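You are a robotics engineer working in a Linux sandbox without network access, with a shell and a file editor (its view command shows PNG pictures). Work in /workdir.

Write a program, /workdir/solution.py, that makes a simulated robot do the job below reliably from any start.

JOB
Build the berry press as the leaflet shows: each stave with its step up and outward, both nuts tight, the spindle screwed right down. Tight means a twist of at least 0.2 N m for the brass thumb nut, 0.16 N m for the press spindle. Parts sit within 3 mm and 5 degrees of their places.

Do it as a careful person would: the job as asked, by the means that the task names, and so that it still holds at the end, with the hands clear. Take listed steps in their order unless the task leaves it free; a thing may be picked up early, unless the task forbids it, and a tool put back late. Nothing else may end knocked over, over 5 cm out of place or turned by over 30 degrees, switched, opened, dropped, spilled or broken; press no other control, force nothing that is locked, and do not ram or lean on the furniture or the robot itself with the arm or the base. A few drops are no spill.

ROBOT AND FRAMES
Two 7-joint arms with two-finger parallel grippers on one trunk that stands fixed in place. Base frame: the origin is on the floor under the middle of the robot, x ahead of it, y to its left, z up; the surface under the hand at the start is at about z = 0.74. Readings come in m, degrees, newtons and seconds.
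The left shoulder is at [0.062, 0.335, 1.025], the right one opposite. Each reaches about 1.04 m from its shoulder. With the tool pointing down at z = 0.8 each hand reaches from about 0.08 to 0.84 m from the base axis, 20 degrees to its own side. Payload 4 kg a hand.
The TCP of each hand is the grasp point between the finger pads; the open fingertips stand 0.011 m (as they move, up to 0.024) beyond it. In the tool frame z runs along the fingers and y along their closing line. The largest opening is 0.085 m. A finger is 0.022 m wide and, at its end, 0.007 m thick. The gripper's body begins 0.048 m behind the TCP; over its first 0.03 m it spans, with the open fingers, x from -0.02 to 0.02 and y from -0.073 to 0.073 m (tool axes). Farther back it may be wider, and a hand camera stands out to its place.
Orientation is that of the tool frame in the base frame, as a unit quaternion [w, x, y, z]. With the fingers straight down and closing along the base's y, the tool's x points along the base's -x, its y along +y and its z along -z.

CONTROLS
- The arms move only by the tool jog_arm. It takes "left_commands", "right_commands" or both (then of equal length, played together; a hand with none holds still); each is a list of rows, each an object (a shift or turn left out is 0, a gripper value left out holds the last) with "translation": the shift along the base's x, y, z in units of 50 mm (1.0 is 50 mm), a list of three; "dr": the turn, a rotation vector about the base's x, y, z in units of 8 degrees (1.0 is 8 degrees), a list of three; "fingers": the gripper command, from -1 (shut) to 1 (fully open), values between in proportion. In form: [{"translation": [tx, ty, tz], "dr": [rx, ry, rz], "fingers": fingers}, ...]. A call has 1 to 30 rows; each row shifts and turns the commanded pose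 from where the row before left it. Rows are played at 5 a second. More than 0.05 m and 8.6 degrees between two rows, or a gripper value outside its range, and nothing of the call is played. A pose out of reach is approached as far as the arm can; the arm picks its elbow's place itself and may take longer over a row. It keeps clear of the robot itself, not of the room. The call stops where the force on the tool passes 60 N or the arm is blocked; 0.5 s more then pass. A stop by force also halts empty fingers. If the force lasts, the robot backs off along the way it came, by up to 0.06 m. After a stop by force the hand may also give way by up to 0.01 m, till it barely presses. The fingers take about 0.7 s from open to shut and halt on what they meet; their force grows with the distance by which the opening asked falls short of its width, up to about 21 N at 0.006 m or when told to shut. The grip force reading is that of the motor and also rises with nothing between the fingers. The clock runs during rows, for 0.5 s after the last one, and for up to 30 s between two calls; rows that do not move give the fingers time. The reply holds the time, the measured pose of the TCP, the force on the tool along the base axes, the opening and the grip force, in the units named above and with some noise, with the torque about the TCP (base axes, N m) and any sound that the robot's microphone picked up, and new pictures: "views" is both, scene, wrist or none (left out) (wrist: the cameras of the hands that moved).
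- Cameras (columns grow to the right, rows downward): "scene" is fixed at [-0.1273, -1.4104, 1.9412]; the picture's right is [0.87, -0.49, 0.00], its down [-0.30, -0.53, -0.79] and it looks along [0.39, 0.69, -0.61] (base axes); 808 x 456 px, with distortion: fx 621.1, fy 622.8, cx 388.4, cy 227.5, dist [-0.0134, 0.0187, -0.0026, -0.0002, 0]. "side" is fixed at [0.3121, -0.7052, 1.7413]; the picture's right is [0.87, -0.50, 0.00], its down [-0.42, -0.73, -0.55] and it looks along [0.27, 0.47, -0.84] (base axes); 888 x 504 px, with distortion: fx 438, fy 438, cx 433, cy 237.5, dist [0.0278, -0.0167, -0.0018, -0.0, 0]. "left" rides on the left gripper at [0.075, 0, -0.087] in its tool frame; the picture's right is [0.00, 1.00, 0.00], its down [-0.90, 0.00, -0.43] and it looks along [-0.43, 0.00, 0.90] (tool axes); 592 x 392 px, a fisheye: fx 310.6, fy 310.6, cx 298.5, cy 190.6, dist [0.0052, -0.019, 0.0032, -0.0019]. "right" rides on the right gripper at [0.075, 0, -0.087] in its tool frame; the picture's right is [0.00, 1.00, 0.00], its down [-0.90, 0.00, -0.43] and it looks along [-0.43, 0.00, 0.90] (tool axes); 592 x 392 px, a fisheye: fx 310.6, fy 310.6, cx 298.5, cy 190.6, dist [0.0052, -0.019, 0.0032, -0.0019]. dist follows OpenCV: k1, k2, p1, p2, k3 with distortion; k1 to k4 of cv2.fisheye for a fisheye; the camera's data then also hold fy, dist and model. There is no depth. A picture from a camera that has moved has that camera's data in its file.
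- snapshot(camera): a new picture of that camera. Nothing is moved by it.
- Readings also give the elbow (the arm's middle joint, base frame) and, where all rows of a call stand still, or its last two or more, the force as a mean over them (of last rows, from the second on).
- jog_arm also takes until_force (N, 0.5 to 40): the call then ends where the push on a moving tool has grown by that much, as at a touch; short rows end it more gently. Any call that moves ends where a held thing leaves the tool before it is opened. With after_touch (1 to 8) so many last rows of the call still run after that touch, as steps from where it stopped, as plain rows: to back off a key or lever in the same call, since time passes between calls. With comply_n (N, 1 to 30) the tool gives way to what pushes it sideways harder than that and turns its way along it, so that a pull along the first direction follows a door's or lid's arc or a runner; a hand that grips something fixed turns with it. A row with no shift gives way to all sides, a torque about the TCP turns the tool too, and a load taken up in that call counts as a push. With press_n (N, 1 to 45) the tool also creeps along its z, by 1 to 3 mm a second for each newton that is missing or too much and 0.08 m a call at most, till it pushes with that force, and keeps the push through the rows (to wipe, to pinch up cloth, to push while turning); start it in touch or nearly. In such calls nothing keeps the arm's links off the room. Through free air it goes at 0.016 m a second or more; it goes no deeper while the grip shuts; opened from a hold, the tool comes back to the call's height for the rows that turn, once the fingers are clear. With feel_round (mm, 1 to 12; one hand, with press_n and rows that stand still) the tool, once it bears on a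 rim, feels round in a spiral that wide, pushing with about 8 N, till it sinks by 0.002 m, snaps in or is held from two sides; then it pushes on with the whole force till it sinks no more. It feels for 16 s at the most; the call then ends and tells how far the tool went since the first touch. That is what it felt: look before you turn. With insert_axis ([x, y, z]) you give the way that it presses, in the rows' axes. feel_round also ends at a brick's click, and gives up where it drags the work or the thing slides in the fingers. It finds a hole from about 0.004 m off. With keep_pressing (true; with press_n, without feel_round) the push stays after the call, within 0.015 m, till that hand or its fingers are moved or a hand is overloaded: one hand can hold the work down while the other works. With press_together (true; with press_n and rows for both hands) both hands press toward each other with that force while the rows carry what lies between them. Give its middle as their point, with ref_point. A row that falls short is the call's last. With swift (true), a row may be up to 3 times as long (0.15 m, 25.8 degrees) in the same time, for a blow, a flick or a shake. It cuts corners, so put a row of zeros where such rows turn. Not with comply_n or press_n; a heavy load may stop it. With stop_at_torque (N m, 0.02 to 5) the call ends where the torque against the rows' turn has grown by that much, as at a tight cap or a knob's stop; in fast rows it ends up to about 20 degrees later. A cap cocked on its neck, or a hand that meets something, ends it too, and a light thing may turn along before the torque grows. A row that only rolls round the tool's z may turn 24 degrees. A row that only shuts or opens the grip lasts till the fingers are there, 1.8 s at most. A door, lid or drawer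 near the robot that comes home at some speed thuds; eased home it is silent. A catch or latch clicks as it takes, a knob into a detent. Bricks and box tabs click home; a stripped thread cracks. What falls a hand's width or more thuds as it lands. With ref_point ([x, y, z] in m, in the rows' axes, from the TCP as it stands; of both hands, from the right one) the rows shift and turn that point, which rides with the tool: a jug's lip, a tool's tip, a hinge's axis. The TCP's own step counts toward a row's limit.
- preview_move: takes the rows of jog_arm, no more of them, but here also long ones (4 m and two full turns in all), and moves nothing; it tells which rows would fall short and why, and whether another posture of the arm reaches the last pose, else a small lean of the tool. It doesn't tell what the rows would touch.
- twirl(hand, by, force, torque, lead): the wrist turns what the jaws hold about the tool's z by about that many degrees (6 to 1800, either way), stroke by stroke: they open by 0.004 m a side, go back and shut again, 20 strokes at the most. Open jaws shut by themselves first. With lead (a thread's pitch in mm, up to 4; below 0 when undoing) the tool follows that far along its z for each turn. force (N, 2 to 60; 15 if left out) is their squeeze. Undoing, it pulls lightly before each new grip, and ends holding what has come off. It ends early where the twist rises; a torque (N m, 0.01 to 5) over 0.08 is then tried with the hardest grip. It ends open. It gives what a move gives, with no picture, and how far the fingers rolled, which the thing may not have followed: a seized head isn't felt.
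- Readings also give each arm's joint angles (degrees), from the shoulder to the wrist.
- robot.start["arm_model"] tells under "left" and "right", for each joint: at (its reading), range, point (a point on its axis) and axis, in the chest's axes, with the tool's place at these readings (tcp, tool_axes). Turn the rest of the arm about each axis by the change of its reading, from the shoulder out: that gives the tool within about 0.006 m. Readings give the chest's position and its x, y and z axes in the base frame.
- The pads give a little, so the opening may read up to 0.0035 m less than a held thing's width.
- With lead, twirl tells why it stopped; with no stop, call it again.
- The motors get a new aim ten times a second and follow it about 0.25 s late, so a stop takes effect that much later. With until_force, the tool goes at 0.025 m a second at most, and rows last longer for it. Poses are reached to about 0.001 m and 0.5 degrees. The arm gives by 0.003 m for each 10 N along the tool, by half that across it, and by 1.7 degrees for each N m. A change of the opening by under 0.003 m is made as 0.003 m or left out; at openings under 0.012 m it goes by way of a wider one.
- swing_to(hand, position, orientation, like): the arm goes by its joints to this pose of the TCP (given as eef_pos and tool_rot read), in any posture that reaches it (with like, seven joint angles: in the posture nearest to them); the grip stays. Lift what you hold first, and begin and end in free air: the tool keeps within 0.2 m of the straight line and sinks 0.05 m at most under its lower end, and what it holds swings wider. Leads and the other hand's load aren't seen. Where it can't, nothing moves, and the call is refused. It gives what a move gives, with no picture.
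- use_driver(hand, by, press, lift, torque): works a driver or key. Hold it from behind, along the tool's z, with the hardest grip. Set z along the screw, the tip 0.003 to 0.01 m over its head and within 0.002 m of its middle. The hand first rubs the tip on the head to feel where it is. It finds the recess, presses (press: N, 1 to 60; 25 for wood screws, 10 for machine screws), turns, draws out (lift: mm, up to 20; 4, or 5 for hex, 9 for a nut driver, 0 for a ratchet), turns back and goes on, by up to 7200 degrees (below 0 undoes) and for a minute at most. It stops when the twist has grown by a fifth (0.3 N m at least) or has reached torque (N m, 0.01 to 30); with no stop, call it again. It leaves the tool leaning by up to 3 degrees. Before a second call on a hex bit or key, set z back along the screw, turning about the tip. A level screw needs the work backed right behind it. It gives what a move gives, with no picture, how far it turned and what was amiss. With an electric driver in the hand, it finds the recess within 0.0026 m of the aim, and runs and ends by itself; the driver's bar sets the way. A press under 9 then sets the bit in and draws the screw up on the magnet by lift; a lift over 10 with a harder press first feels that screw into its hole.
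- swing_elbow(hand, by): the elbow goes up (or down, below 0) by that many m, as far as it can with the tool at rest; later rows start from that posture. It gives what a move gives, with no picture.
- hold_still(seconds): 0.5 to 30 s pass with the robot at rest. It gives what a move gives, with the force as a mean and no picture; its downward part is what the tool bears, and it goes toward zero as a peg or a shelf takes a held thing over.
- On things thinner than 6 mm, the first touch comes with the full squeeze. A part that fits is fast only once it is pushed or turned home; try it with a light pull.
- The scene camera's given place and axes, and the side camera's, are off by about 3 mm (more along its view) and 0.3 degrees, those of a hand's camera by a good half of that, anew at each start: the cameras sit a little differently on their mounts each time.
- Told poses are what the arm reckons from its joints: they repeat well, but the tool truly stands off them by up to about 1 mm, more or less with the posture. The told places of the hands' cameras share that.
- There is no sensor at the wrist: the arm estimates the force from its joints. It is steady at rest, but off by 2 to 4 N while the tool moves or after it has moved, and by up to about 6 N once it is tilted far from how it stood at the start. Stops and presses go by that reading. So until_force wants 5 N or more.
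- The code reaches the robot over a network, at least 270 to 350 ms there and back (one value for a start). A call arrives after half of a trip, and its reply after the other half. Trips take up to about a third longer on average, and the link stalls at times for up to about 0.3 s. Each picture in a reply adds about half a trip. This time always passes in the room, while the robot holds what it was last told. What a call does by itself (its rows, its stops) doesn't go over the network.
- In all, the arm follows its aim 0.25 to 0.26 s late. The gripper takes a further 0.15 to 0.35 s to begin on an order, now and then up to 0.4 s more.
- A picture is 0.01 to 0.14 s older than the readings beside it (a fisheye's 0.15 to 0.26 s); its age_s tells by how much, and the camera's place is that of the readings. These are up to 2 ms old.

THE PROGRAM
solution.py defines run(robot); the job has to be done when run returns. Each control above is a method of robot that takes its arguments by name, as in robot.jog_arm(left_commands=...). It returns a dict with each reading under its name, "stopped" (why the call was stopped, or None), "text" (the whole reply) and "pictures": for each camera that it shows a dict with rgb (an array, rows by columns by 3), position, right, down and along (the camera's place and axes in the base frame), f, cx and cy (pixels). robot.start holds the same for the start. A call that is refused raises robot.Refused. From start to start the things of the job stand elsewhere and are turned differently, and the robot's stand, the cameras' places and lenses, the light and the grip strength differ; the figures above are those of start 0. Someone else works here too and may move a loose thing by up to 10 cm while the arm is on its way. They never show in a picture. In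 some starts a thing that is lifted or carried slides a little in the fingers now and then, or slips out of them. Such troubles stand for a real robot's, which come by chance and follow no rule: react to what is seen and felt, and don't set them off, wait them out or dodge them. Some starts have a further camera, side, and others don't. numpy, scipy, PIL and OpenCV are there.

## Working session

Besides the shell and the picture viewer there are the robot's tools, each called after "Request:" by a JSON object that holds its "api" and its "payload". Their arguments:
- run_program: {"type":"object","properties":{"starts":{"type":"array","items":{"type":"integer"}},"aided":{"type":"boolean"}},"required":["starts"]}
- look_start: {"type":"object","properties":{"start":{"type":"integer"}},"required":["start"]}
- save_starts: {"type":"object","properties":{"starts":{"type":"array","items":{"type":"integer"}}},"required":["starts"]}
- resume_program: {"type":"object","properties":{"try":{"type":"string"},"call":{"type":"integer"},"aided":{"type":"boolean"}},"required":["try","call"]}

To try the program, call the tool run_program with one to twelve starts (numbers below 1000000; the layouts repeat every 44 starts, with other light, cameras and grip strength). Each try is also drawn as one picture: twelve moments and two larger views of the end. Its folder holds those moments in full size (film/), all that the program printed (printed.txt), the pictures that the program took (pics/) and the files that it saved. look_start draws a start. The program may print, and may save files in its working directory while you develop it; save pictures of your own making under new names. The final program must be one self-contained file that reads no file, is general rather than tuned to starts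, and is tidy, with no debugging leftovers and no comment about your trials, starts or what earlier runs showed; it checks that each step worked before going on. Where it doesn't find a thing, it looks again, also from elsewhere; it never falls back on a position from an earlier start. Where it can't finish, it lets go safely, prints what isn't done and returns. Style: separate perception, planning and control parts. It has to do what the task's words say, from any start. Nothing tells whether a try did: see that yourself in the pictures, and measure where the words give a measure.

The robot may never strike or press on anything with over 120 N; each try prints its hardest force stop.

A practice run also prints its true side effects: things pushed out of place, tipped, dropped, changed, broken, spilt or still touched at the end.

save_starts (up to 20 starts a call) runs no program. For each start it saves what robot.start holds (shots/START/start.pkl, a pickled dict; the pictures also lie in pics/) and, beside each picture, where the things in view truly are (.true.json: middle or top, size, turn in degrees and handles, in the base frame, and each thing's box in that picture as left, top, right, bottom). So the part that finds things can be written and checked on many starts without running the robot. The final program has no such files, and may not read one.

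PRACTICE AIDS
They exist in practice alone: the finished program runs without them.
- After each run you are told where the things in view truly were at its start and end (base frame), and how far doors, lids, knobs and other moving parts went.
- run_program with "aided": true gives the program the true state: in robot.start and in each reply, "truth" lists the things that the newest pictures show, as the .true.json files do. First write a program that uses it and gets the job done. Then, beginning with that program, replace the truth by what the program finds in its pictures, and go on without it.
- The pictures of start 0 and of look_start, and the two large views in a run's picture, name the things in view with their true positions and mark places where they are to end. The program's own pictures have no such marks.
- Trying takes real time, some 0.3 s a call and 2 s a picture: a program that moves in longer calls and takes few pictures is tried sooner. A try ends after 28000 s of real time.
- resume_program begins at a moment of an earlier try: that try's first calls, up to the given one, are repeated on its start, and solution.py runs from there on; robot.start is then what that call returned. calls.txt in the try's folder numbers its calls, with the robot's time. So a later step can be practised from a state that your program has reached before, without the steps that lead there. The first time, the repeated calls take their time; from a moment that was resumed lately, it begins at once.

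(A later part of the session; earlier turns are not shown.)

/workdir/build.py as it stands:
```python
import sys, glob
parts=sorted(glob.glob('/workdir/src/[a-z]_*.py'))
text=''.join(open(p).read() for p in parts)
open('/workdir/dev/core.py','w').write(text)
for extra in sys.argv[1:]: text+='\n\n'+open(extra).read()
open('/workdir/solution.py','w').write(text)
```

```bash
cd /workdir; cat src/f_control.py; cat src/b_shapes.py; cat dev/h/full.py; cat mk.sh
```

```text
# =====================================================================================
# Control
# =====================================================================================

ROW_SHIFT, ROW_TURN, MAX_ROWS = 0.05, 8.0, 30
BRISK, STEADY, SLOW, CREEP = 0.04, 0.02, 0.006, 0.002


def quaternion(pose):
    x, y, z, w = Rotation.from_matrix(pose[:3, :3]).as_quat()
    return [float(w), float(x), float(y), float(z)]


def rows_along(start, poses):
    """Rows through the poses and the pose where they end. The robot reads three decimals,
    so each row makes up for the rounding of the one before."""
    rows, now = [], start
    for pose in poses:
        shift = np.round((pose[:3, 3] - now[:3, 3]) / ROW_SHIFT, 3)
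        turn = np.round(rotation_between(now, pose) / ROW_TURN, 3)
        rows.append({"translation": shift.tolist(), "dr": turn.tolist()})
        now = frame(now[:3, 3] + shift * ROW_SHIFT) @ turned(turn * ROW_TURN) @ frame(-now[:3, 3]) @ now
    return rows, now


def finger_row(opening):
    return {"fingers": float(np.clip(2 * opening / MAX_OPENING - 1, -1, 1))}


class Link:
    """The robot and its latest readings."""

    def __init__(self, robot):
        self.robot, self.readings = robot, robot.start

    def call(self, control, **arguments):
        try:
            reply = getattr(self.robot, control)(**arguments)
        except self.robot.Refused as refusal:
            raise Trouble(f"{control} was refused: {refusal}") from None
        if "left_eef_pos" in reply:
            self.readings = reply
        return reply


class Hand:
    """One arm with its gripper and camera.

    `aim` is the pose that it was last told; `load` is the thing that it holds, in the tool frame.
    """

    def __init__(self, link, side):
        self.link, self.side = link, side
        self.aim = self.pose
        self.mount = np.eye(4)
        self.load, self.load_name, self.grip = None, None, None

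    def reading(self, name):
        return self.link.readings[f"{self.side}_{name}"]

    @property
    def pose(self):
        w, x, y, z = self.reading("tool_rot")
        pose = frame(self.reading("eef_pos"))
        pose[:3, :3] = Rotation.from_quat([x, y, z, w]).as_matrix()
        return pose

    @property
    def opening(self):
        return self.reading("grip_width")

    @property
    def force(self):
        return np.array(self.reading("wrist_force"))

    @property
    def body(self):
        """The gripper with its load, in the tool frame."""
        return joined(gripper(np.eye(4), self.opening), *([self.load] if self.load else []))

    @property
    def carried(self):
        """The load where it is in the room."""
        return self.load.at(self.pose @ self.load.pose)

    def pose_for(self, goal):
        """The tool's pose that brings the load to this goal."""
        return goal @ inverse(self.load.pose)

    def spans(self, width):
        """Whether the shut fingers have something of this width between them."""
        return max(0.0012, width - 0.004) < self.opening < width + 0.003

    @property
    def empty(self):
        """Whether the shut fingers have met each other."""
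        return self.opening < 0.0012

    def play(self, rows, **options):
        return self.link.call("jog_arm", **{f"{self.side}_commands": rows}, **options)

    def follow(self, poses, **options):
        """Goes through the poses, one row each. Gives the reason if the arm stopped early."""
        for first in range(0, len(poses), MAX_ROWS):
            rows, end = rows_along(self.aim, poses[first:first + MAX_ROWS])
            reply = self.play(rows, **options)
            self.aim = self.pose if reply["stopped"] or "press_n" in options else end
            if reply["stopped"]:
                return reply["stopped"]
        return None

    def go(self, *targets, pace=BRISK, **options):
        """Moves in straight lines from target to target."""
        poses, start = [], self.aim
        for target in targets:
            poses += line_between(self.side, start, target, pace)
            start = target
        return self.follow(poses, **options)

    def move(self, *targets, pace=BRISK):
        """Moves through free air, and makes sure that the hand arrives."""
        for _ in range(2):
            start = self.aim
            stopped = self.go(*targets, pace=pace)
            if stopped:
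                raise Trouble(f"the {self.side} hand {stopped}")
            miss = place_of(self.pose) - place_of(self.aim)
            if np.linalg.norm(miss) < 0.0035 and np.linalg.norm(rotation_between(self.pose, self.aim)) < 2:
                self.aim = shifted(self.aim, miss * 0.5 * (gap(start, self.aim) > 0.1))
                return
            self.aim, targets = self.pose, targets[-1:]
        raise Trouble(f"the {self.side} hand falls short of its aim")

    def settle(self, target, point=(0, 0, 0), tolerance=0.0004, span=0.0):
        """Trims the aim till a point in the tool frame, and all within a level `span` of it,
        is at the place that it has at `target`."""
        for _ in range(4):
            here = apply(self.pose, point)
            miss, turn = here - apply(target, point), rotation_between(target, self.pose)[2] * (span > 0)
            if np.linalg.norm(miss * (1, 1, 0.4)) + span * abs(math.radians(turn)) < tolerance:
                return
            self.go(frame(here - miss * (0.9, 0.9, 0.6), -0.9 * turn) @ frame(-here) @ self.aim)

    def touch(self, way, force=6.0, pace=CREEP):
        """Shifts the hand by `way` or till it meets something. True if it did."""
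        start, along = self.aim, unit(np.asarray(way, float))
        stopped = self.go(shifted(start, way), pace=pace, until_force=force)
        if stopped and "row's line" in stopped:
            self.aim = shifted(start, along * (along @ (place_of(self.pose) - place_of(start))))
        return bool(stopped)

    def swing(self, target):
        """Takes the arm to the target in a posture with the elbow up and the wrist unwound."""
        self.link.call("swing_to", hand=self.side, position=place_of(target).tolist(),
                       orientation=quaternion(target), like=easy_joints(self.side, target))
        self.aim = target

    def roll(self, by, pace, pitch=0.0, **options):
        """Rolls the tool clockwise, following a thread of this pitch. Gives the reason if it stopped early."""
        angles = np.linspace(0, by, math.ceil(abs(by) / pace) + 1)[1:]
        return self.follow([self.aim @ frame((0, 0, pitch * angle / 360), angle) for angle in angles], **options)

    def twirl(self, by, pitch, torque):
        """Screws a nut on, stroke by stroke, and unwinds the open hand. True if the twist has risen to the torque."""
        reply = self.link.call("twirl", hand=self.side, by=float(by), lead=1000 * pitch, torque=torque)
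        self.aim = self.pose
        self.roll(self.reading("joint angles")[6] * (-1 if self.side == "left" else 1), 20)
        return "torque" in (reply["stopped"] or "")

    def twist(self):
        """The torque about the vertical that the tool feels at rest."""
        return self.rest(4)[f"{self.side}_ft_torque"][2]

    def rest(self, rows=2, **options):
        return self.play([{}] * rows, **options)

    def set_opening(self, opening):
        self.play([finger_row(opening)])

    def look(self):
        reply = self.rest(views="wrist")
        return View(reply["pictures"][self.side], place_of(self.pose), self.opening, self.mount)


# Each part's origin lies in the middle of its underside. The x axis points to the base's two
# close pins, along the pan's spout, to the side of a stave that has the step, and along the beam.
TABLE_Z = 0.74
BASE_TOP, PIN_HEIGHT = 0.028, 0.012
ROD_Y, THREAD_TOP, ROD_TOP = 0.1, 0.181, 0.192
PAN_RADIUS, PAN_WALL, PAN_HEIGHT, PAN_PLATE = 0.066, 0.004, 0.03, 0.022
SLOT_RADIUS, SLOT_FLOOR = 0.044, 0.004
STAVE_STEP, STAVE_LENGTH, TAB_MIDDLE = 0.075, 0.095, -0.0025
HOOP_RADIUS, HOOP_WALL, HOOP_HEIGHT = 0.0505, 0.004, 0.016
STAMP_HEIGHT = 0.097
POST_HEIGHT = 0.124
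BEAM_HEIGHT = 0.022
NUT_HEIGHT = 0.016
BLOCK_HEIGHT = 0.036
SHAFT_LENGTH, BAR_Z, BAR_LENGTH, SPINDLE_LENGTH = 0.06, 0.0695, 0.055, 0.079

PINS = [(0.0706, -0.0135), (0.0706, 0.0135), (-0.051, -0.051), (-0.051, 0.051)]
PAN_HOLES = np.vstack([ring(r, PAN_PLATE, n, 90) for r, n in ((0.0084, 6), (0.0175, 12), (0.0266, 18))])
PAN_SLOTS = [frame(yaw=36 * k) @ frame((SLOT_RADIUS, 0, SLOT_FLOOR)) for k in range(10)]
RACK_SLOTS = [frame((x, y, 0.005)) for x in (0.026, -0.026) for y in (-0.084, -0.042, 0, 0.042, 0.084)]
ALONG_X = turned((0, 90, 0))
ALONG_Y = turned((-90, 0, 0))

SHAPES = {
    "base": [Box((-0.08, 0.08), (-0.125, 0.125), (0.004, BASE_TOP - 0.0035), "wood")]
    + [Tube(0.004, (BASE_TOP, ROD_TOP - 0.001), "steel", pose=frame((0, y, 0))) for y in (-ROD_Y, ROD_Y)]
    + [Tube(0.004, (BASE_TOP, BASE_TOP + PIN_HEIGHT), pose=frame((x, y, 0))) for x, y in PINS]
    + [Box((-0.0765, 0.0765), (-0.1215, 0.1215), (0.02, BASE_TOP))],
    "pan": [Tube(PAN_RADIUS, (0, PAN_HEIGHT), "enamel", bore=PAN_RADIUS - PAN_WALL),
            Tube(0.053, (0, PAN_PLATE)), Tube(PAN_RADIUS - PAN_WALL, (0, 0.003)),
            Tube(0.0055, (PAN_RADIUS, 0.098), "white", pose=frame((0, 0, 0.012)) @ ALONG_X)],
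    "stave": [Box((-0.006, 0.006), (-0.01, 0.01), (0, STAVE_STEP), "pale"),
              Box((-0.006, 0.001), (-0.01, 0.01), (STAVE_STEP, STAVE_LENGTH - 0.003), "pale"),
              Box((-0.006, -0.002), (-0.01, 0.01), (STAVE_LENGTH - 0.003, STAVE_LENGTH), "pale")],
    "hoop": [Tube(HOOP_RADIUS, (0, HOOP_HEIGHT), "green", bore=HOOP_RADIUS - HOOP_WALL)],
    "stamp": [Tube(0.036, (0, 0.012), "wood"), Tube(0.014, (0.012, STAMP_HEIGHT), "wood")],
    "post": [Tube(0.015, (0, POST_HEIGHT), "wood", bore=0.005)],
    "beam": [Box((-0.12, 0.12), (-0.017, 0.017), (0, BEAM_HEIGHT), "green")],
    "nut": [Tube(0.013, (0.004, NUT_HEIGHT), "brass", bore=0.004), Tube(0.0075, (0, 0.004), "collar", bore=0.004)],
    "spindle": [Tube(0.006, (0, SHAFT_LENGTH), "steel"), Tube(0.0095, (SHAFT_LENGTH, SPINDLE_LENGTH), "steel"),
                Tube(0.0068, (-BAR_LENGTH / 2, BAR_LENGTH / 2), "black", pose=frame((0, 0, BAR_Z)) @ ALONG_Y)],
    "rack": [Box((-0.047, 0.047), (-0.106, 0.106), (0, 0.022), "dark")],
    "block": [Box((-0.0315, 0.0315), (-0.0315, 0.0315), (0, BLOCK_HEIGHT), "dark")],
    "leaflet": [Box((0, 0.3), (-0.21, 0.21), (-0.003, 0), "white", pose=turned((0, -60.5, 0))),
                Box((0.15, 0.152), (-0.21, 0.21), (0, 0.26)), Box((0, 0.18), (-0.21, 0.21), (0, 0.002))],
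}


def middle_of(thing):
    points = thing.at(np.eye(4)).surface()
    return apply(thing.pose, (points.min(axis=0) + points.max(axis=0)) / 2)


def at_rest(kind, tilt, roll=0):
    """A part rolled about its z axis, tipped toward x and set on something level with its middle over the origin."""
    thing = Thing(kind, turned((0, tilt, 0)) @ frame(yaw=roll))
    return shifted(thing.pose, -np.array([*middle_of(thing)[:2], thing.surface()[:, 2].min()]))


# How each kind can rest on something level; the usual way comes first.
REST_POSES = {kind: [np.eye(4)] for kind in SHAPES}
REST_POSES["stave"] += [at_rest("stave", 90, roll) for roll in (0, 90, 180, 270)]
REST_POSES["post"] += [at_rest("post", 90)]
REST_POSES["stamp"] += [at_rest("stamp", 104.5), at_rest("stamp", 180)]
REST_POSES["beam"] += [at_rest("beam", 90), at_rest("beam", 180)]
REST_POSES["nut"] += [at_rest("nut", 90), at_rest("nut", 180)]
REST_POSES["spindle"] = [frame((-0.04, 0, 0.006)) @ turned((0, 86.7, 0))]

LEDGE = Box((0.001, 0.006), (-0.01, 0.01), (STAVE_STEP, STAVE_STEP + 0.0001), "ledge")
BUSH = Tube(0.0125, (BEAM_HEIGHT, BEAM_HEIGHT + 0.0001), "brass", bore=0.006)
NUT_FACE = Tube(0.0122, (NUT_HEIGHT - 0.0001, NUT_HEIGHT), "brass", bore=0.005)
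BEAM_HOLES = np.array([(-ROD_Y, 0, 0), (ROD_Y, 0, 0)])
RODS = [frame((0, y, 0)) for y in (ROD_Y, -ROD_Y)]
NUT_PITCH, SPINDLE_PITCH = 0.00125, 0.005
MAX_OPENING = 0.085


def filled_rack(pose):
    return joined(Thing("rack", pose), *(Thing("stave", pose @ slot) for slot in RACK_SLOTS))


def turns_of(pose, kind):
    """The poses in which a part looks and works just as at `pose`."""
    yaws = {"pan": (0,), "stave": (0,), "beam": (0, 180)}.get(kind, range(0, 360, 30))
    return [pose @ frame(yaw=yaw) for yaw in yaws]


def fingertip(opening):
    """How far the fingertips stand beyond the TCP; they swing forward as they shut."""
    return math.sqrt(0.0575 ** 2 - (opening / 2 - 0.0057) ** 2) - 0.033


def gripper(pose, opening):
    return Thing("gripper", pose, gripper_solids(round(opening, 3)))


@functools.lru_cache(maxsize=None)
def gripper_solids(opening):
    """The hand in its tool frame; the first nine solids are those that its camera sees."""
    def link(start, end, half_width):
        dy, dz = end[0] - start[0], end[1] - start[1]
        place = frame((0, *start)) @ turned((-math.degrees(math.atan2(dy, dz)), 0, 0))
        return Box((-half_width, half_width), (-0.006, 0.006), (-0.005, math.hypot(dy, dz) + 0.005), pose=place)

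    tip, pad = fingertip(opening), opening / 2
    crank = 0.8 * (1 - opening / MAX_OPENING)
    knuckle = (0.0306 + 0.0315 * math.cos(crank) + 0.0041 * math.sin(crank),
               -0.0835 + 0.0315 * math.sin(crank) - 0.0041 * math.cos(crank))
    solids = []
    for s in (-1, 1):
        solids += [Box((-0.011, 0.011), (s * pad, s * (pad + 0.0075)), (tip - 0.04, tip)),
                   link((s * 0.0132, -0.0775), (s * (pad + 0.0075), tip - 0.0445), 0.0195),
                   link((s * (pad + 0.0075), tip - 0.0445), (s * (pad + 0.0255), tip - 0.051), 0.0135),
                   link((s * knuckle[0], knuckle[1]), (s * (pad + 0.0255), tip - 0.051), 0.0145)]
    solids += [Box((-0.02, 0.02), (-0.04, 0.04), (-0.1, -0.066)),
               Tube(0.0385, (-0.145, -0.095)),
               Box((-0.058, -0.03), (-0.018, 0.018), (-0.118, -0.08)),
               Box((0.062, 0.098), (-0.016, 0.016), (-0.115, -0.081)),
               Box((0.03, 0.077), (-0.046, 0.046), (-0.162, -0.14)),
               Tube(0.047, (-0.35, -0.145))]
    return solids
import traceback
RESUME=None; LAST=99
fit_pose=_fit
def _wrap(name):
    f=globals()[name]
    def g(thing,views,*a,**k):
        r=f(thing,views,*a,**k); log(name,thing.kind,len(views),dps(thing.pose,r.pose),'%.2f'%r.support,r.count,'<'+sys._getframe(1).f_code.co_name); return r
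    globals()[name]=g
import sys
for _n_ in ('locate','locate_held','locate_on_axis','locate_hanging'): _wrap(_n_)
_pr=presence
def presence(t,*a):
    r=_pr(t,*a); log('presence',t.kind,'%.2f'%r); return r
_cal=calibrate_mount
def calibrate_mount(*a):
    m,p=_cal(*a); log('mount',dps(np.eye(4),m),ps(p)); return m,p
_take=Worker.close_on
def close_on(self,hand,name,grip):
    log('grip',name,hand.side,ps(hand.aim),'lean%.0f'%(180-tilt_of(hand.aim))); _take(self,hand,name,grip); log('opening',hand.opening)
Worker.close_on=close_on
_tw=Hand.twirl
def twirl(self,by,*a):
    r=_tw(self,by,*a); log('twirl',round(by),r,{k:v for k,v in brief(self.link.readings).items()}); return r
Hand.twirl=twirl
_ts=Hand.twist
def twist(self):
    r=_ts(self); log('twist',r); return r
Hand.twist=twist
_up=Scene.update
def update(self,survey):
    old={n:t.pose for n,t in self.things.items()}; _up(self,survey)
    log('survey',' '.join('%s%s'%(n,ps(t.pose)) for n,t in self.things.items() if (n not in old and 'stave' not in n) or (n in old and gap(old[n],t.pose)>0.001)),'MISSING',[n for n in LOOSE if n not in self.things])
Scene.update=update
_ti=Trouble.__init__
def _init(self,*a):
    Exception.__init__(self,*a); log('TROUBLE',*a,'<',' '.join(f.name for f in traceback.extract_stack()[-6:-1]))
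Trouble.__init__=_init
_ji=Job.__init__
def _jinit(self,robot):
    _ji(self,robot); JOB[0]=self
    if RESUME: restore(self,*RESUME)
Job.__init__=_jinit
_steps=Job.steps
def _mk(job,k,title,step):
    def go():
        log('== step',k,title); step(); truths(job); save(job,str(k))
    return go
def _jsteps(self):
    return [(t,_mk(self,k,t,s)) for k,(t,s) in enumerate(_steps(self)) if (not RESUME or k>int(RESUME[1])) and k<=LAST]
Job.steps=_jsteps

def truths(job):
    if 'truth' not in job.link.robot.start: return
    T=job.link.call('snapshot',camera='scene').get('truth',[])
    log('TRUTH',[(t['name'],t.get('centre'),t.get('yaw'),t.get('tilt')) for t in T])
#!/bin/bash
# usage: mk.sh [RUN:START step] [LAST]
cd /workdir; : > /tmp/opt.py
if [ -n "$1" ] && [ "$1" != "-" ]; then d=$(printf %03d ${1%:*})_start${1#*:}; echo "RESUME=('$d','$2')" >> /tmp/opt.py; echo $d $(grep -h "saved $2 " runs/$d/log.txt | tail -1); fi
[ -n "$3" ] && echo "LAST=$3" >> /tmp/opt.py
python3 build.py dev/dbg.py dev/h/common.py dev/h/full.py /tmp/opt.py $EXTRA; python3 -m pyflakes dev/core.py 2>/dev/null
```

```bash
cd /workdir; python3 build.py; cd dev; cat plan.py; (time timeout 550 python3 plan.py) 2>&1 | tail -50
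```

```text
from vu import *
import time
ALL=pickle.load(open('dev/scenes.pkl','rb'))
def scene(s):
    S=Scene(); S.table=ALL[s][1]; n={}
    for k,p in ALL[s][0]:
        n[k]=n.get(k,0)+1; S.things[k+(' %d'%n[k] if k in('stave','post','nut') else '')]=Thing(k,p)
    return S
def gs(g,pose): T=pose@g.pose; return 'lean%.0f'%(180-tilt_of(T))
def move(S,name,clear,out):
    side,grip,goal=plan_move(S[name],S.obstacles(name),clear,S.table)
    out.append('%s>%s %s/%s (%.2f %.2f)'%(name,side[0],gs(grip,S[name].pose),gs(grip,goal),*goal[:2,3])); S[name].pose=goal
def fit(S,name,goals,rise,out,turn=0):
    for _ in range(3):
        th,pts=S[name],S.obstacles(name)
        pl=lambda s,g:choose_goal(s,g,goals,rise,pts,turn=turn)
        side,grip=choose_grip(th,fitting_grips(th.kind),pts,lambda s,g:pl(s,g)[1])
        if side:
            i,c=pl(side,grip); c0=effort(side,th.pose@grip.pose)
            if max(c,c0)>0.5 or th.kind!='stave': out.append('%s:%s%s'%(name[:4],side[0],'(%.1f,%.1f)'%(c0,c) if max(c,c0)>0.5 else ''))
            th.pose=goals[i]; return
        move(S,name,np.zeros((0,3)),out)
    out.append('FAIL '+name)
if __name__=='__main__':
  ims=[]
  for s in [int(a) for a in sys.argv[1:]] or STARTS:
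    t=time.time(); S=scene(s); out=[]
    try:
        site,names=choose_site(S); b=S['base']
        out.append('site %.2f %.2f turn %.0f'%(*site[:2,3],wrap(yaw_of(site)-yaw_of(b.pose))))
        clear=np.vstack([b.at(blend(b.pose,site,k)).surface() for k in (0.5,1)])
        for n in names: move(S,n,clear,out)
        g=plan_carry(b,site,S.obstacles('base')); out.append('carry '+' '.join(gs(x,b.pose) for x in g.values())); b.pose=site
        ims.append(mosaic(survey(s),S.others()))
        P=site@frame((0,0,BASE_TOP))
        fit(S,'pan',[P],0.03,out)
        for n,k in zip(STAVES,(3,4,5,6,7,8,9,0,1,2)): fit(S,n,[P@PAN_SLOTS[k]],0.1,out)
        fit(S,'hoop',turns_of(P@frame((0,0,0.093)),'hoop'),0.04,out); S['hoop'].pose=raised(S['hoop'].pose,-0.014)
        fit(S,'stamp',turns_of(P@frame((0,0,PAN_PLATE)),'stamp'),0.1,out)
        for n,r in zip(POSTS,RODS): fit(S,n,turns_of(P@r,'post'),0.18,out)
        fit(S,'beam',turns_of(P@frame((0,0,POST_HEIGHT),90),'beam'),0.06,out)
        for n,r in zip(NUTS,RODS): fit(S,n,turns_of(site@r@frame((0,0,ROD_TOP)),'nut'),0.03,out)
        fit(S,'spindle',turns_of(site@frame((0,0,0.174)),"spindle"),0.03,out,-24)
    except Trouble as e: out.append('TROUBLE %s'%e)
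    print(s,' | '.join(out),'%.0fs'%(time.time()-t),flush=True)
  show(ims[-12:],3)
0 site 0.48 -0.04 turn 0 | beam>l lean0/lean0 (0.58 0.36) | stamp>l lean0/lean0 (0.54 0.53) | post 2>r lean0/lean0 (0.43 -0.31) | carry lean15 lean15 | pan:l | hoop>l lean30/lean30 (0.58 0.21) | hoop:l | stam:l | post:r | post:r | beam:l | nut :r | nut :r | spin:r(0.1,0.8) 13s
7 site 0.56 -0.04 turn -15 | beam>l lean0/lean0 (0.58 0.51) | stamp>l lean0/lean0 (0.49 0.23) | carry lean15 lean15 | pan:r | stav:r(0.7,0.1) | stave 5>r lean15/lean15 (0.54 -0.54) | stave 6>r lean15/lean15 (0.47 -0.23) | stave 7>r lean15/lean15 (0.54 -0.54) | stave 8>r lean15/lean15 (0.54 -0.54) | stave 9>r lean15/lean15 (0.54 -0.54) | stave 10>r lean30/lean30 (0.54 -0.54) | hoop:l | stam:l | post:l | post:l | beam:l | nut :r | nut :r(0.0,0.7) | spindle>r lean3/lean3 (0.52 -0.52) | spin:r 15s
3 site 0.48 0.00 turn 0 | beam>r lean0/lean0 (0.54 -0.54) | stamp>l lean0/lean0 (0.45 0.23) | post 1>l lean0/lean0 (0.58 0.30) | carry lean15 lean15 | pan:l | stave 6>r lean15/lean15 (0.58 -0.25) | stav:r(0.6,0.0) | hoop:l | stam:l | post:l | post:l | beam:r | nut :r | nut :r | spin:l 10s
8 site 0.44 -0.02 turn 0 | beam>l lean0/lean0 (0.47 0.34) | carry lean15 lean0 | pan:l | hoop:l | stam:l | post:l | post:l | beam:l | nut :r | nut :r | spin:r(0.2,0.6) 6s
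11 site 0.52 -0.04 turn 70 | beam>l lean15/lean15 (0.43 0.38) | stamp>l lean0/lean0 (0.49 0.19) | post 2>r lean0/lean0 (0.43 -0.33) | carry lean15 lean30 | pan:l | stav:r(0.7,0.1) | hoop>l lean30/lean30 (0.56 0.55) | hoop:l | stam:l | post:l | post:r | beam:l | nut :r | nut :r | spin:r 10s
15 site 0.49 -0.02 turn 70 | beam>l lean0/lean0 (0.54 0.53) | nut 2>r lean0/lean0 (0.54 -0.25) | carry lean30 lean15 | pan:l | hoop:l | stam:l | post:l | post:l | beam:l | nut :r | nut :r | spin:r(0.1,0.6) 8s
20 site 0.48 -0.02 turn 0 | beam>r lean0/lean0 (0.54 -0.56) | carry lean15 lean0 | pan:l | hoop:l | stam:l | post:l | post:l | beam:r | nut :r | nut :r | spindle>r lean3/lean3 (0.45 -0.62) | spin:r(0.2,0.6) 6s
22 site 0.54 0.02 turn 15 | pan>l lean30/lean30 (0.56 0.47) | beam>r lean0/lean0 (0.49 -0.27) | post 1>l lean0/lean0 (0.47 0.21) | post 2>l lean0/lean0 (0.47 0.34) | carry lean30 lean15 | pan:l | stave 6>r lean15/lean15 (0.60 -0.23) | stave 7>r lean15/lean15 (0.60 -0.23) | stave 8>r lean15/lean15 (0.47 -0.46) | stave 9>r lean15/lean15 (0.47 -0.69) | stave 10>r lean15/lean15 (0.47 -0.69) | hoop:l | stam:l | post:l | post:l | beam:r | nut :r | nut :r | spin:r 13s
27 site 0.48 0.00 turn 0 | beam>l lean0/lean0 (0.54 0.49) | post 2>l lean0/lean0 (0.43 0.36) | carry lean30 lean15 | pan:l | stave 6>r lean15/lean15 (0.58 -0.35) | stav:r(0.6,0.0) | hoop:l | stam:l | post:l | post:l | beam:l | nut :r | nut :r | spin:r(0.1,0.6) 8s
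30 site 0.49 0.00 turn 15 | pan>l lean30/lean30 (0.58 0.53) | beam>r lean0/lean0 (0.45 -0.52) | carry lean30 lean0 | pan:l | stav:r(0.6,0.0) | stav:r(0.6,0.0) | stav:r(0.6,0.0) | stav:r(0.7,0.1) | stave 10>r lean15/lean15 (0.58 -0.29) | hoop:l | stam:l | post:r | post:l | beam:r | nut :l | nut :r | spindle>r lean3/lean3 (0.49 -0.42) | spin:r 9s
1 site 0.45 0.00 turn 0 | beam>l lean0/lean0 (0.43 0.53) | nut 2>r lean0/lean0 (0.45 -0.21) | carry lean0 lean0 | pan:l | hoop:l | stam:l | post:r | post:l | beam:l | nut :r | nut :r | spin:l(1.2,0.3) 8s
2 site 0.45 0.04 turn 15 | beam>r lean0/lean0 (0.49 -0.50) | carry lean0 lean0 | pan:l | hoop:l | stam:l | post:l | post:l | beam:r | nut :r | nut :l | spin:r(0.1,0.7) 5s
4 site 0.46 -0.10 turn 50 | beam>l lean0/lean0 (0.43 0.42) | carry lean15 lean15 | pan:r | hoop:l | stam:l | post:r | post:r | beam:l | nut :r | nut :r | spin:r(0.5,0.8) 6s
6 site 0.46 0.00 turn 0 | beam>l lean0/lean0 (0.54 0.51) | carry lean0 lean0 | pan:l | hoop:l | stam:r | post:l | post:l | beam:l | nut :r | nut :r | spin:l 6s

real	2m4.900s
user	2m4.715s
sys	0m0.438s
```

```bash
cd /workdir; cat dev/vu.py | head -80; cat dev/t2.py; cat dev/t3.py; cat dev/h/dropfn.py; cat dev/h/common.py; cat dev/dbg.py
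```

```text
import sys; sys.path.insert(0,'/workdir/dev'); sys.path.insert(0,'/workdir')
from core import *
import core, glob, pickle, json, os
from mont import mont
exec(open('/workdir/dev/dbg.py').read())
def lv(f):
    d=pickle.load(open(f,'rb'))
    if 'reading' in d:
        r=d['reading']; side=min(('left','right'),key=lambda s:np.linalg.norm(np.array(r[s+'_eef_pos'])-d['position']))
        w,x,y,z=r[side+'_tool_rot']; T=frame(r[side+'_eef_pos']); T[:3,:3]=Rotation.from_quat([x,y,z,w]).as_matrix()
        return View(d,T[:3,3],r[side+'_grip_width'])
    v=View.__new__(View); v.__dict__.update(d); v.rgb=v.rgb.astype(np.float32); v._free=None
    if 'told' in d: v.tool[:3,:3]=d['told'][:3,:3]@CAMERA[:3,:3].T
    v.things=[Thing(k,p) for k,p in d['things'] if k in SHAPES]; v.name=f
    for k,val in getattr(View,'DEFAULTS',{}).items(): v.__dict__.setdefault(k,val)
    return v
def sv(s,side):
    r=pickle.load(open(f'/workdir/shots/{s}/start.pkl','rb'))
    w,x,y,z=r[side+'_tool_rot']; T=frame(r[side+'_eef_pos']); T[:3,:3]=Rotation.from_quat([x,y,z,w]).as_matrix()
    return View(r['pictures'][side],T[:3,3],r[side+'_grip_width'])
def draw(v,things=None,s=2,box=None,mask=False,others=(),g=1.0):
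    things=getattr(v,'things',[]) if things is None else things
    im=(255*(v.rgb[:,:,::-1]/255)**g).astype(np.uint8)
    im=cv2.resize(im,None,fx=s,fy=s,interpolation=cv2.INTER_CUBIC)
    if mask:
        m=cv2.resize(v.free,None,fx=s,fy=s)>0.5; e=m^cv2.erode(m.astype(np.uint8),np.ones((3,3))).astype(bool); im[e]=(255,255,0)
    for t in things:
        P,_=visible_outline(t,v,others)
        if t.kind=='pan': P=np.vstack([P,apply(t.pose,PAN_HOLES)])
        for u in (v.project(P)+0.5)*s-0.5: cv2.circle(im,(int(round(u[0]*8)),int(round(u[1]*8))),5,(255,0,255),-1,cv2.LINE_AA,3)
    if box is not None:
        if np.ndim(box[0])==1:
            c=v.project(np.array(box[0])); w=box[1]; h=box[2] if len(box)>2 else w; box=(c[0]-w,c[1]-h,c[0]+w,c[1]+h)
        x0,y0=int(box[0]*s),int(box[1]*s); W,H=int((box[2]-box[0])*s),int((box[3]-box[1])*s); B=1500
        im=cv2.copyMakeBorder(im,B,B,B,B,0)[y0+B:y0+B+H,x0+B:x0+B+W]
    return im
def show(ims,cols=3,out='v/a.png',labels=None): mont(ims,out,cols,1.0,labels)
def ortho(v,pose,half,res,z=0.0,hy=None):
    hy=half if hy is None else hy
    xs=np.arange(-half,half,res)+res/2; ys=np.arange(-hy,hy,res)+res/2
    X,Y=np.meshgrid(xs,-ys); P=apply(pose,np.stack([X,Y,np.full_like(X,z)],-1))
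    u=v.project(P).astype(np.float32)
    return cv2.remap(v.rgb[:,:,::-1].astype(np.uint8),u,None,cv2.INTER_CUBIC)
def grid(im,half,res,step=0.01,hy=None):
    im=im.copy(); hy=half if hy is None else hy
    for x in np.arange(-int(half/step),int(half/step)+1)*step:
        for y in np.arange(-int(hy/step),int(hy/step)+1)*step:
            cv2.circle(im,(int(round(((x+half)/res-0.5)*8)),int(round(((hy-y)/res-0.5)*8))),8,(255,0,255) if (x or y) else (0,0,255),-1,cv2.LINE_AA,3)
    return im
def fl(run,pat): return sorted(glob.glob(f'/workdir/runs/{run:03d}_*/v*{pat}*.pkl'))
os.chdir('/workdir')
def survey(s,run=None):
    d=sorted(glob.glob(f'/workdir/runs/{run or "03[89]"}_start{s}'))[-1]
    return [lv(f) for f in sorted(glob.glob(d+'/v*.pkl'))[:8]]
STARTS=[0,7,3,8,11,15,20,22,27,30,1,2,4,6]
def mosaic(vs,things=(),res=0.003,table=None):
    xs=np.arange(1.05,0.2,-res); ys=np.arange(0.8,-0.9,-res)
    X,Y=np.meshgrid(xs,ys,indexing='ij'); P=np.stack([X,Y,np.full_like(X,0.755)],-1)
    best=np.zeros(X.shape); im=np.zeros(X.shape+(3,))
    for v in vs:
        u=v.project(P); w=v.sample(v.free,u)/np.linalg.norm(P-v.eye,axis=-1); m=w>best; im[m]=v.sample(v.rgb,u)[m]; best[m]=w[m]
    im=np.ascontiguousarray(im[:,:,::-1].astype(np.uint8))
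    px=lambda p:np.round(np.stack([(0.8-p[...,1])/res,(1.05-p[...,0])/res],-1)).astype(np.int32)
    for t in things:
        for s in t.solids: cv2.polylines(im,[cv2.convexHull(px(apply(t.pose@s.pose,s.surface(0.005))))],True,(255,0,255),1)
        if t.kind!='stave': cv2.putText(im,t.kind[:3],tuple(int(a) for a in px(place_of(t.pose))+(6,-6)),0,0.35,(0,255,255),1)
    if table is not None: cv2.polylines(im,[px(table)],True,(0,0,255),1)
    return im
def at(run,n,s=''): return lv(glob.glob(f'/workdir/runs/{run:03d}_start{s or "*"}/v{n:03d}_*.pkl')[0])
def thing(v,kind,near=None):
    ts=[t for t in v.things if t.kind==kind]; return min(ts,key=lambda t:np.linalg.norm(place_of(t.pose)-(place_of(v.tool) if near is None else near)))
def rest(v,t): return [o for o in v.things if o is not t]
def sviews(run,s,n):
    """views of the survey that ended at call n"""
    fs=[f for f in sorted(glob.glob(f'/workdir/runs/{run:03d}_start{s}/v*.pkl'),key=lambda f:int(os.path.basename(f)[1:].split('_')[0])) if n-26<int(os.path.basename(f)[1:].split('_')[0])<=n]
    return [lv(f) for f in fs][-10:]
from hunt import *
import re,time,ast
NM={'pan':'juice pan','hoop':'green hoop','stamp':'press stamp','post':'press post','stave':'basket stave'}
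def case(run,s):
    L=open(f'runs/{run:03d}_start{s}/log.txt').read()
    T=ast.literal_eval(re.findall(r'TRUTH (.*)',L)[-1]); n=int(re.findall(r'\[(\d+)\] survey',L)[-1])
    vs=sviews(run,s,n); d=pickle.load(open(f'runs/{run:03d}_start{s}/s_data.pkl','rb'))
    return vs,[t for t in vs[-1].things],d['scene']['table'],T,re.findall(r'DROP (\w+)',L),[int(n) for n in re.findall(r'\[(\d+)\] LOOKED',L)]
def centre(t): p=t.surface(); q=apply(inverse(t.pose),p); return apply(t.pose,(q.min(axis=0)+q.max(axis=0))/2)
def vs_truth(t,T):
    c=centre(t); C=[x for x in T if x[0]==NM.get(t.kind)]
    if not C: return str(np.round(c,3))+' t%.0f'%tilt_of(t.pose)
    x=min(C,key=lambda x:np.linalg.norm(c-x[1])); return 'e%.0f z%.0f t%.0f/%d'%(1000*np.linalg.norm(c-x[1]),1000*(x[1][2]-0.74),tilt_of(t.pose),x[3])

if __name__=='__main__':
  run=int(sys.argv[1])
  for s in [int(a) for a in sys.argv[2:]]:
    vs,known,table,T,drops,ns=case(run,s); t0=time.time(); out=[]; F=[]; vs=vs+[at(run,ns[2 if run==57 else -1]-k,s) for k in (0,2,4)]
    for kind in drops:
        H=Hunt(vs,kind,known+F,table); H.log=[]; t=H.find()
        out.append('%s %s %s'%(kind,' '.join(H.log).replace('0.','.'),vs_truth(t,T) if t else 'NONE'))
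        if t: F.append(t)
    pickle.dump([(t.kind,t.pose) for t in F],open(f'/tmp/f{run}_{s}.pkl','wb'))
    print(s,'%.0fs'%(time.time()-t0),*out,sep='\n   ')
from t2 import *
run=int(sys.argv[1]); ims=[]
for spec in sys.argv[2:]:
    s,*idx=[int(a) for a in spec.split(',')]
    vs,known,table,T,drops,ns=case(run,s); F=[Thing(k,p) for k,p in pickle.load(open(f'/tmp/f{run}_{s}.pkl','rb'))]
    c=place_of(thing(vs[-1],'base').pose)+(0.03,-0.04,0.04)
    for v in sorted(vs,key=lambda v:np.linalg.norm(v.project(c)-(296,170))+900*np.linalg.norm(v.eye-c))[:4]:
        ims.append(draw(v,F,2,box=(c,115,90),others=known))
show(ims,4)
import random
def drop_on_way(job,hand,target,share):
    poses,start=[],hand.aim
    for t in route(hand.side,hand.aim,target,hand.body,job.surroundings(hand)):
        poses+=line_between(hand.side,start,t,BRISK); start=t
    total=gap(hand.aim,target); k=next(i for i,p in enumerate(poses) if gap(hand.aim,p)>=share*total-1e-6); k=min(k,29)
    rows,end=rows_along(hand.aim,poses[:k+1]); w=min(0.085,hand.opening+0.014)
    for r in rows[max(0,k-1):]: r.update(finger_row(w))
    r=hand.play(rows); hand.aim=hand.pose
    log('DROP',hand.load_name,'share %.2f'%share,ps(hand.carried.pose),r['stopped'])
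    hand.rest(3); hand.set_opening(0)
import time,os
def tb(link,*names):
    r=link.call('snapshot',camera='scene')
    print([(t['centre'],t['yaw'],t['tilt']) for t in r.get('truth',[]) if any(n in t['name'] for n in names)])
def view_pose(point,yaw,h,back=0.03):
    return tool_pose(np.array([point[0],point[1],h])-back*heading(yaw),yaw)
CALLS=[0]; JOB=[None]; LOG=open('log.txt','w'); T0=time.time()
def log(*a): print('[%d]'%CALLS[0],*a,file=LOG,flush=True)
def say(*a): print('[%d]'%CALLS[0],*a); log(*a)
_call=Link.call
def call(self,control,**k):
    CALLS[0]+=1
    r=_call(self,control,**k)
    if r.get('stopped') and 'as much as was asked' not in r['stopped']: log('STOP',control,r['stopped'])
    if r.get('sound') or 'sound' in r['text'] or 'heard' in r['text']: log('SOUND',[l for l in r['text'].split('\n') if 'sound' in l or 'heard' in l])
    return r
Link.call=call
_look=Hand.look
def look(self):
    v=_look(self); j=JOB[0]; _n[0]=CALLS[0]-1
    keep(v,self.side[0],(j.scene.others()+[h.carried if h is not self else h.load.at(v.tool@h.load.pose) for h in j.hands.values() if h.load]) if j else [])
    return v
Hand.look=look
_fit=fit_pose
def fit_pose(thing,views,*a,**k):
    f=_fit(thing,views,*a,**k); log('fit',thing.kind,dps(thing.pose,f.pose),'%.2f'%f.support,f.count); return f
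_touch=Hand.touch
def touch(self,way,*a,**k):
    z=self.pose[2,3]; r=_touch(self,way,*a,**k); log('touch',np.round(np.array(way)*1000,1),r,'went %.1f'%(1000*(self.pose[2,3]-z)),ps(self.carried.pose) if self.load else ps(self.pose),self.force); return r
Hand.touch=touch
def save(job,tag):
    d=dict(calls=CALLS[0],things={n:(t.kind,t.pose) for n,t in job.scene.things.items()},
           hands={s:dict(aim=h.aim,mount=h.mount,load=h.load and (h.load.kind,h.load.pose),name=h.load_name,grip=h.grip and h.grip.__dict__) for s,h in job.hands.items()},
           scene={k:v for k,v in job.scene.__dict__.items() if k!='things'},
           job={k:v for k,v in job.__dict__.items() if k not in('link','hands','scene')})
    pickle.dump(d,open('s_%s.pkl'%tag,'wb')); log('saved',tag,'clock',job.link.readings['clock'],'real %.0f'%(time.time()-T0))
def restore(job,run,tag):
    import glob
    d=pickle.load(open('/workdir/runs/%s/s_%s.pkl'%(run,tag),'rb')); CALLS[0]=d['calls']; JOB[0]=job
    job.scene.things={n:Thing(k,p) for n,(k,p) in d['things'].items()}; job.scene.__dict__.update(d['scene']); job.__dict__.update(d['job'])
    for s,e in d['hands'].items():
        h=job.hands[s]; h.aim,h.mount,h.load_name=e['aim'],e['mount'],e['name']; h.load=e['load'] and Thing(*e['load'])
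        if e['grip']: h.grip=Grip.__new__(Grip); h.grip.__dict__.update(e['grip'])
def held_fit(job,hand,free=(0.002,0.002,0.002,3,3,3),z=0.012):
    v=hand.look()
    t=hand.load.at(v.tool@hand.load.pose)
    f=fit_outline(t,[v],free,job.scene.others(),CONTRAST.get(t.kind),(8,4,3,2),v.tool@frame((0,0,z)))
    return v,f
def txt(r): say(r['text'][:r['text'].find('clock')] if 'clock' in r['text'] else r['text'], r.get('stopped'))
def brief(r): return {k:v for k,v in r.items() if k not in('text','pictures','truth') and not k.startswith(('left','right','chest'))}
def nutz(hand,base,y,guess):
    v=hand.look()
    n=Thing('nut',base.pose@frame((0,y,ROD_TOP+guess)),[Tube(0.0128,(0.001,0.0135),'brass')])
    f=fit_outline(n,[v],(0.0003,0.0003,0.006,0,0,0),(),None,(8,5,3,2)); z=f.pose[2,3]-TABLE_Z-ROD_TOP; say('nut z %.1f %.2f'%(z*1000,f.support)); return z
def spfit(job,hands,guess,free=(0.001,0.001,0.005,2,2,8)):
    vs=[h.look() for h in hands]
    f=fit_outline(Thing('spindle',guess),vs,free,job.scene.others('spindle'),None,(10,6,4,3,2)); say('spindle',ps(f.pose),'%.2f'%f.support); return f.pose
import pickle
np.set_printoptions(suppress=True,linewidth=200)
def ps(T): return '[%.4f %.4f %.4f y%.1f t%.1f]'%(*T[:3,3],yaw_of(T),tilt_of(T))
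def dps(A,B):
    D=inverse(A)@B; return str(np.round(D[:3,3]*1000,1))+str(np.round(rotation_between(np.eye(4),D),1))
def st(h,tag=''):
    print(tag,h.side[0],np.round(place_of(h.pose),4),'e',np.round((h.pose-h.aim)[:3,3]*1000,1),'F',h.force,'T',h.reading('ft_torque'),'w',h.opening,h.reading('gripper_force'),'t',h.link.readings['clock'])
_n=[0]
def keep(v,tag,things=()):
    _n[0]+=1
    pickle.dump({'rgb':v.rgb.astype(np.uint8),'focal':v.focal,'centre':v.centre,'dist':v.dist,'tool':v.tool,'opening':v.opening,'mount':v.mount,'things':[(t.kind,t.pose) for t in things]},open('v%03d_%s.pkl'%(_n[0],tag),'wb'))
    return v
def truth(link,name):
    return [t for t in link.readings.get('truth',[]) if name in t['name']]
```

```bash
cd /workdir/dev; (time timeout 550 python3 det.py) 2>&1 | tail -20 | cut -c1-260
```

```text
0 bas (2,-0) lea  rac  (2,0) pan (2,-0) bea  hoo (1) sta (2) blo  pos (2) pos (1) spi  nut  nut  18s
7 bas (2,-0) lea  rac  (1,0) pan (3,-0) bea  hoo (4) sta (1) blo  pos (3) pos (3) spi  nut  nut  17s
3 bas (2,0) lea  rac  (1,-1) pan (5,1) bea  hoo (5) sta (3) blo  pos (4) pos (4) spi  nut  nut  16s
8 bas (6,0) lea  rac  (5,-0) pan (0,0) bea  hoo (3) sta (4) blo  pos (1) pos (1) spi  nut  nut  17s
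11 bas (3,-0) lea  rac  (2,-0) pan (1,1) bea  hoo (1) sta (1) blo  pos (1) pos (3) spi  nut  nut  16s
15 bas (2,0) lea  rac  (2,0) pan (2,1) bea  hoo (2) sta (2) blo  pos (2) pos (2) spi  nut  nut  16s
20 bas (2,-0) lea  rac  (1,-0) pan (2,-1) bea  hoo (3) sta (3) blo  pos (2) pos (4) spi  nut  nut  16s
22 bas (2,-1) lea  rac  (2,0) pan (2,-1) bea  hoo (2) sta (1) blo  pos (1) pos (1) spi  nut  nut  17s
27 bas (3,-1) lea  rac  (2,-0) pan (2,8) bea  hoo (4) sta (3) blo  pos (2) pos (3) spi  nut  nut  17s
30 bas (2,0) lea  rac  (2,-0) pan (2,-0) bea  hoo (3) sta (2) blo  pos (3) pos (3) spi  nut  nut  17s
1 bas (3,-0) lea  rac  (3,-0) pan (3,1) bea  hoo (3) sta (2) blo  pos (1) pos (1) spi  nut  nut  16s
2 bas (1,1) lea  rac  (2,1) pan (1,3) bea  hoo (2) sta (2) blo  pos (2) pos (2) spi  nut  nut  16s
4 bas (2,-0) lea  rac  (3,0) pan (3,-0) bea  hoo (5) sta (2) blo  pos (1) pos (1) spi  nut  nut  15s
6 bas (2,0) lea  rac  (3,-1) pan (2,2) bea  hoo (4) sta (1) blo  pos (2) pos (2) spi  nut  nut  16s

real	3m52.531s
user	3m55.658s
sys	0m2.444s
```

```bash
cd /workdir/dev; sed -i 's/^from hunt import \*/from vu import */' t2.py; sed -i "s/ H.log=\[\];//; s/' '.join(H.log).replace('0.','.')/''/" t2.py; (timeout 560 python3 t2.py 57 4 10 12 15 20 > /tmp/o57 2>&1 &) ; timeout 560 python3 t2.py 58 4 10 12 20 > /tmp/o58 2>&1; sleep 45; cat /tmp/o57 /tmp/o58
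```

```text
4
   62s
   post  e99 z14 t69/90
   stamp  NONE
   beam  [0.41  0.051 0.774] t141
   post  e1 z14 t90/90
   nut  [ 0.478 -0.21   0.748] t180
   nut  [0.345 0.084 0.764] t136
   spindle  [ 0.38  -0.188  0.773] t79
10
   67s
   hoop  NONE
   post  e2 z14 t90/90
   stamp  NONE
   beam  [0.528 0.283 0.765] t8
   post  e1 z14 t90/90
   nut  [ 0.476 -0.024  0.804] t153
   nut  [0.524 0.284 0.784] t180
   spindle  NONE
12
   71s
   hoop  NONE
   post  e1 z62 t0/0
   stamp  e2 z26 t104/105
   beam  [0.53  0.358 0.751] t0
   post  NONE
   nut  [ 0.493 -0.104  0.776] t0
   nut  [0.491 0.068 0.798] t180
   spindle  NONE
20
   37s
   hoop  NONE
   post  e221 z90 t66/0
   stamp  e3 z26 t106/105
   beam  [ 0.509 -0.322  0.757] t34
   post  e4 z69 t90/85
```

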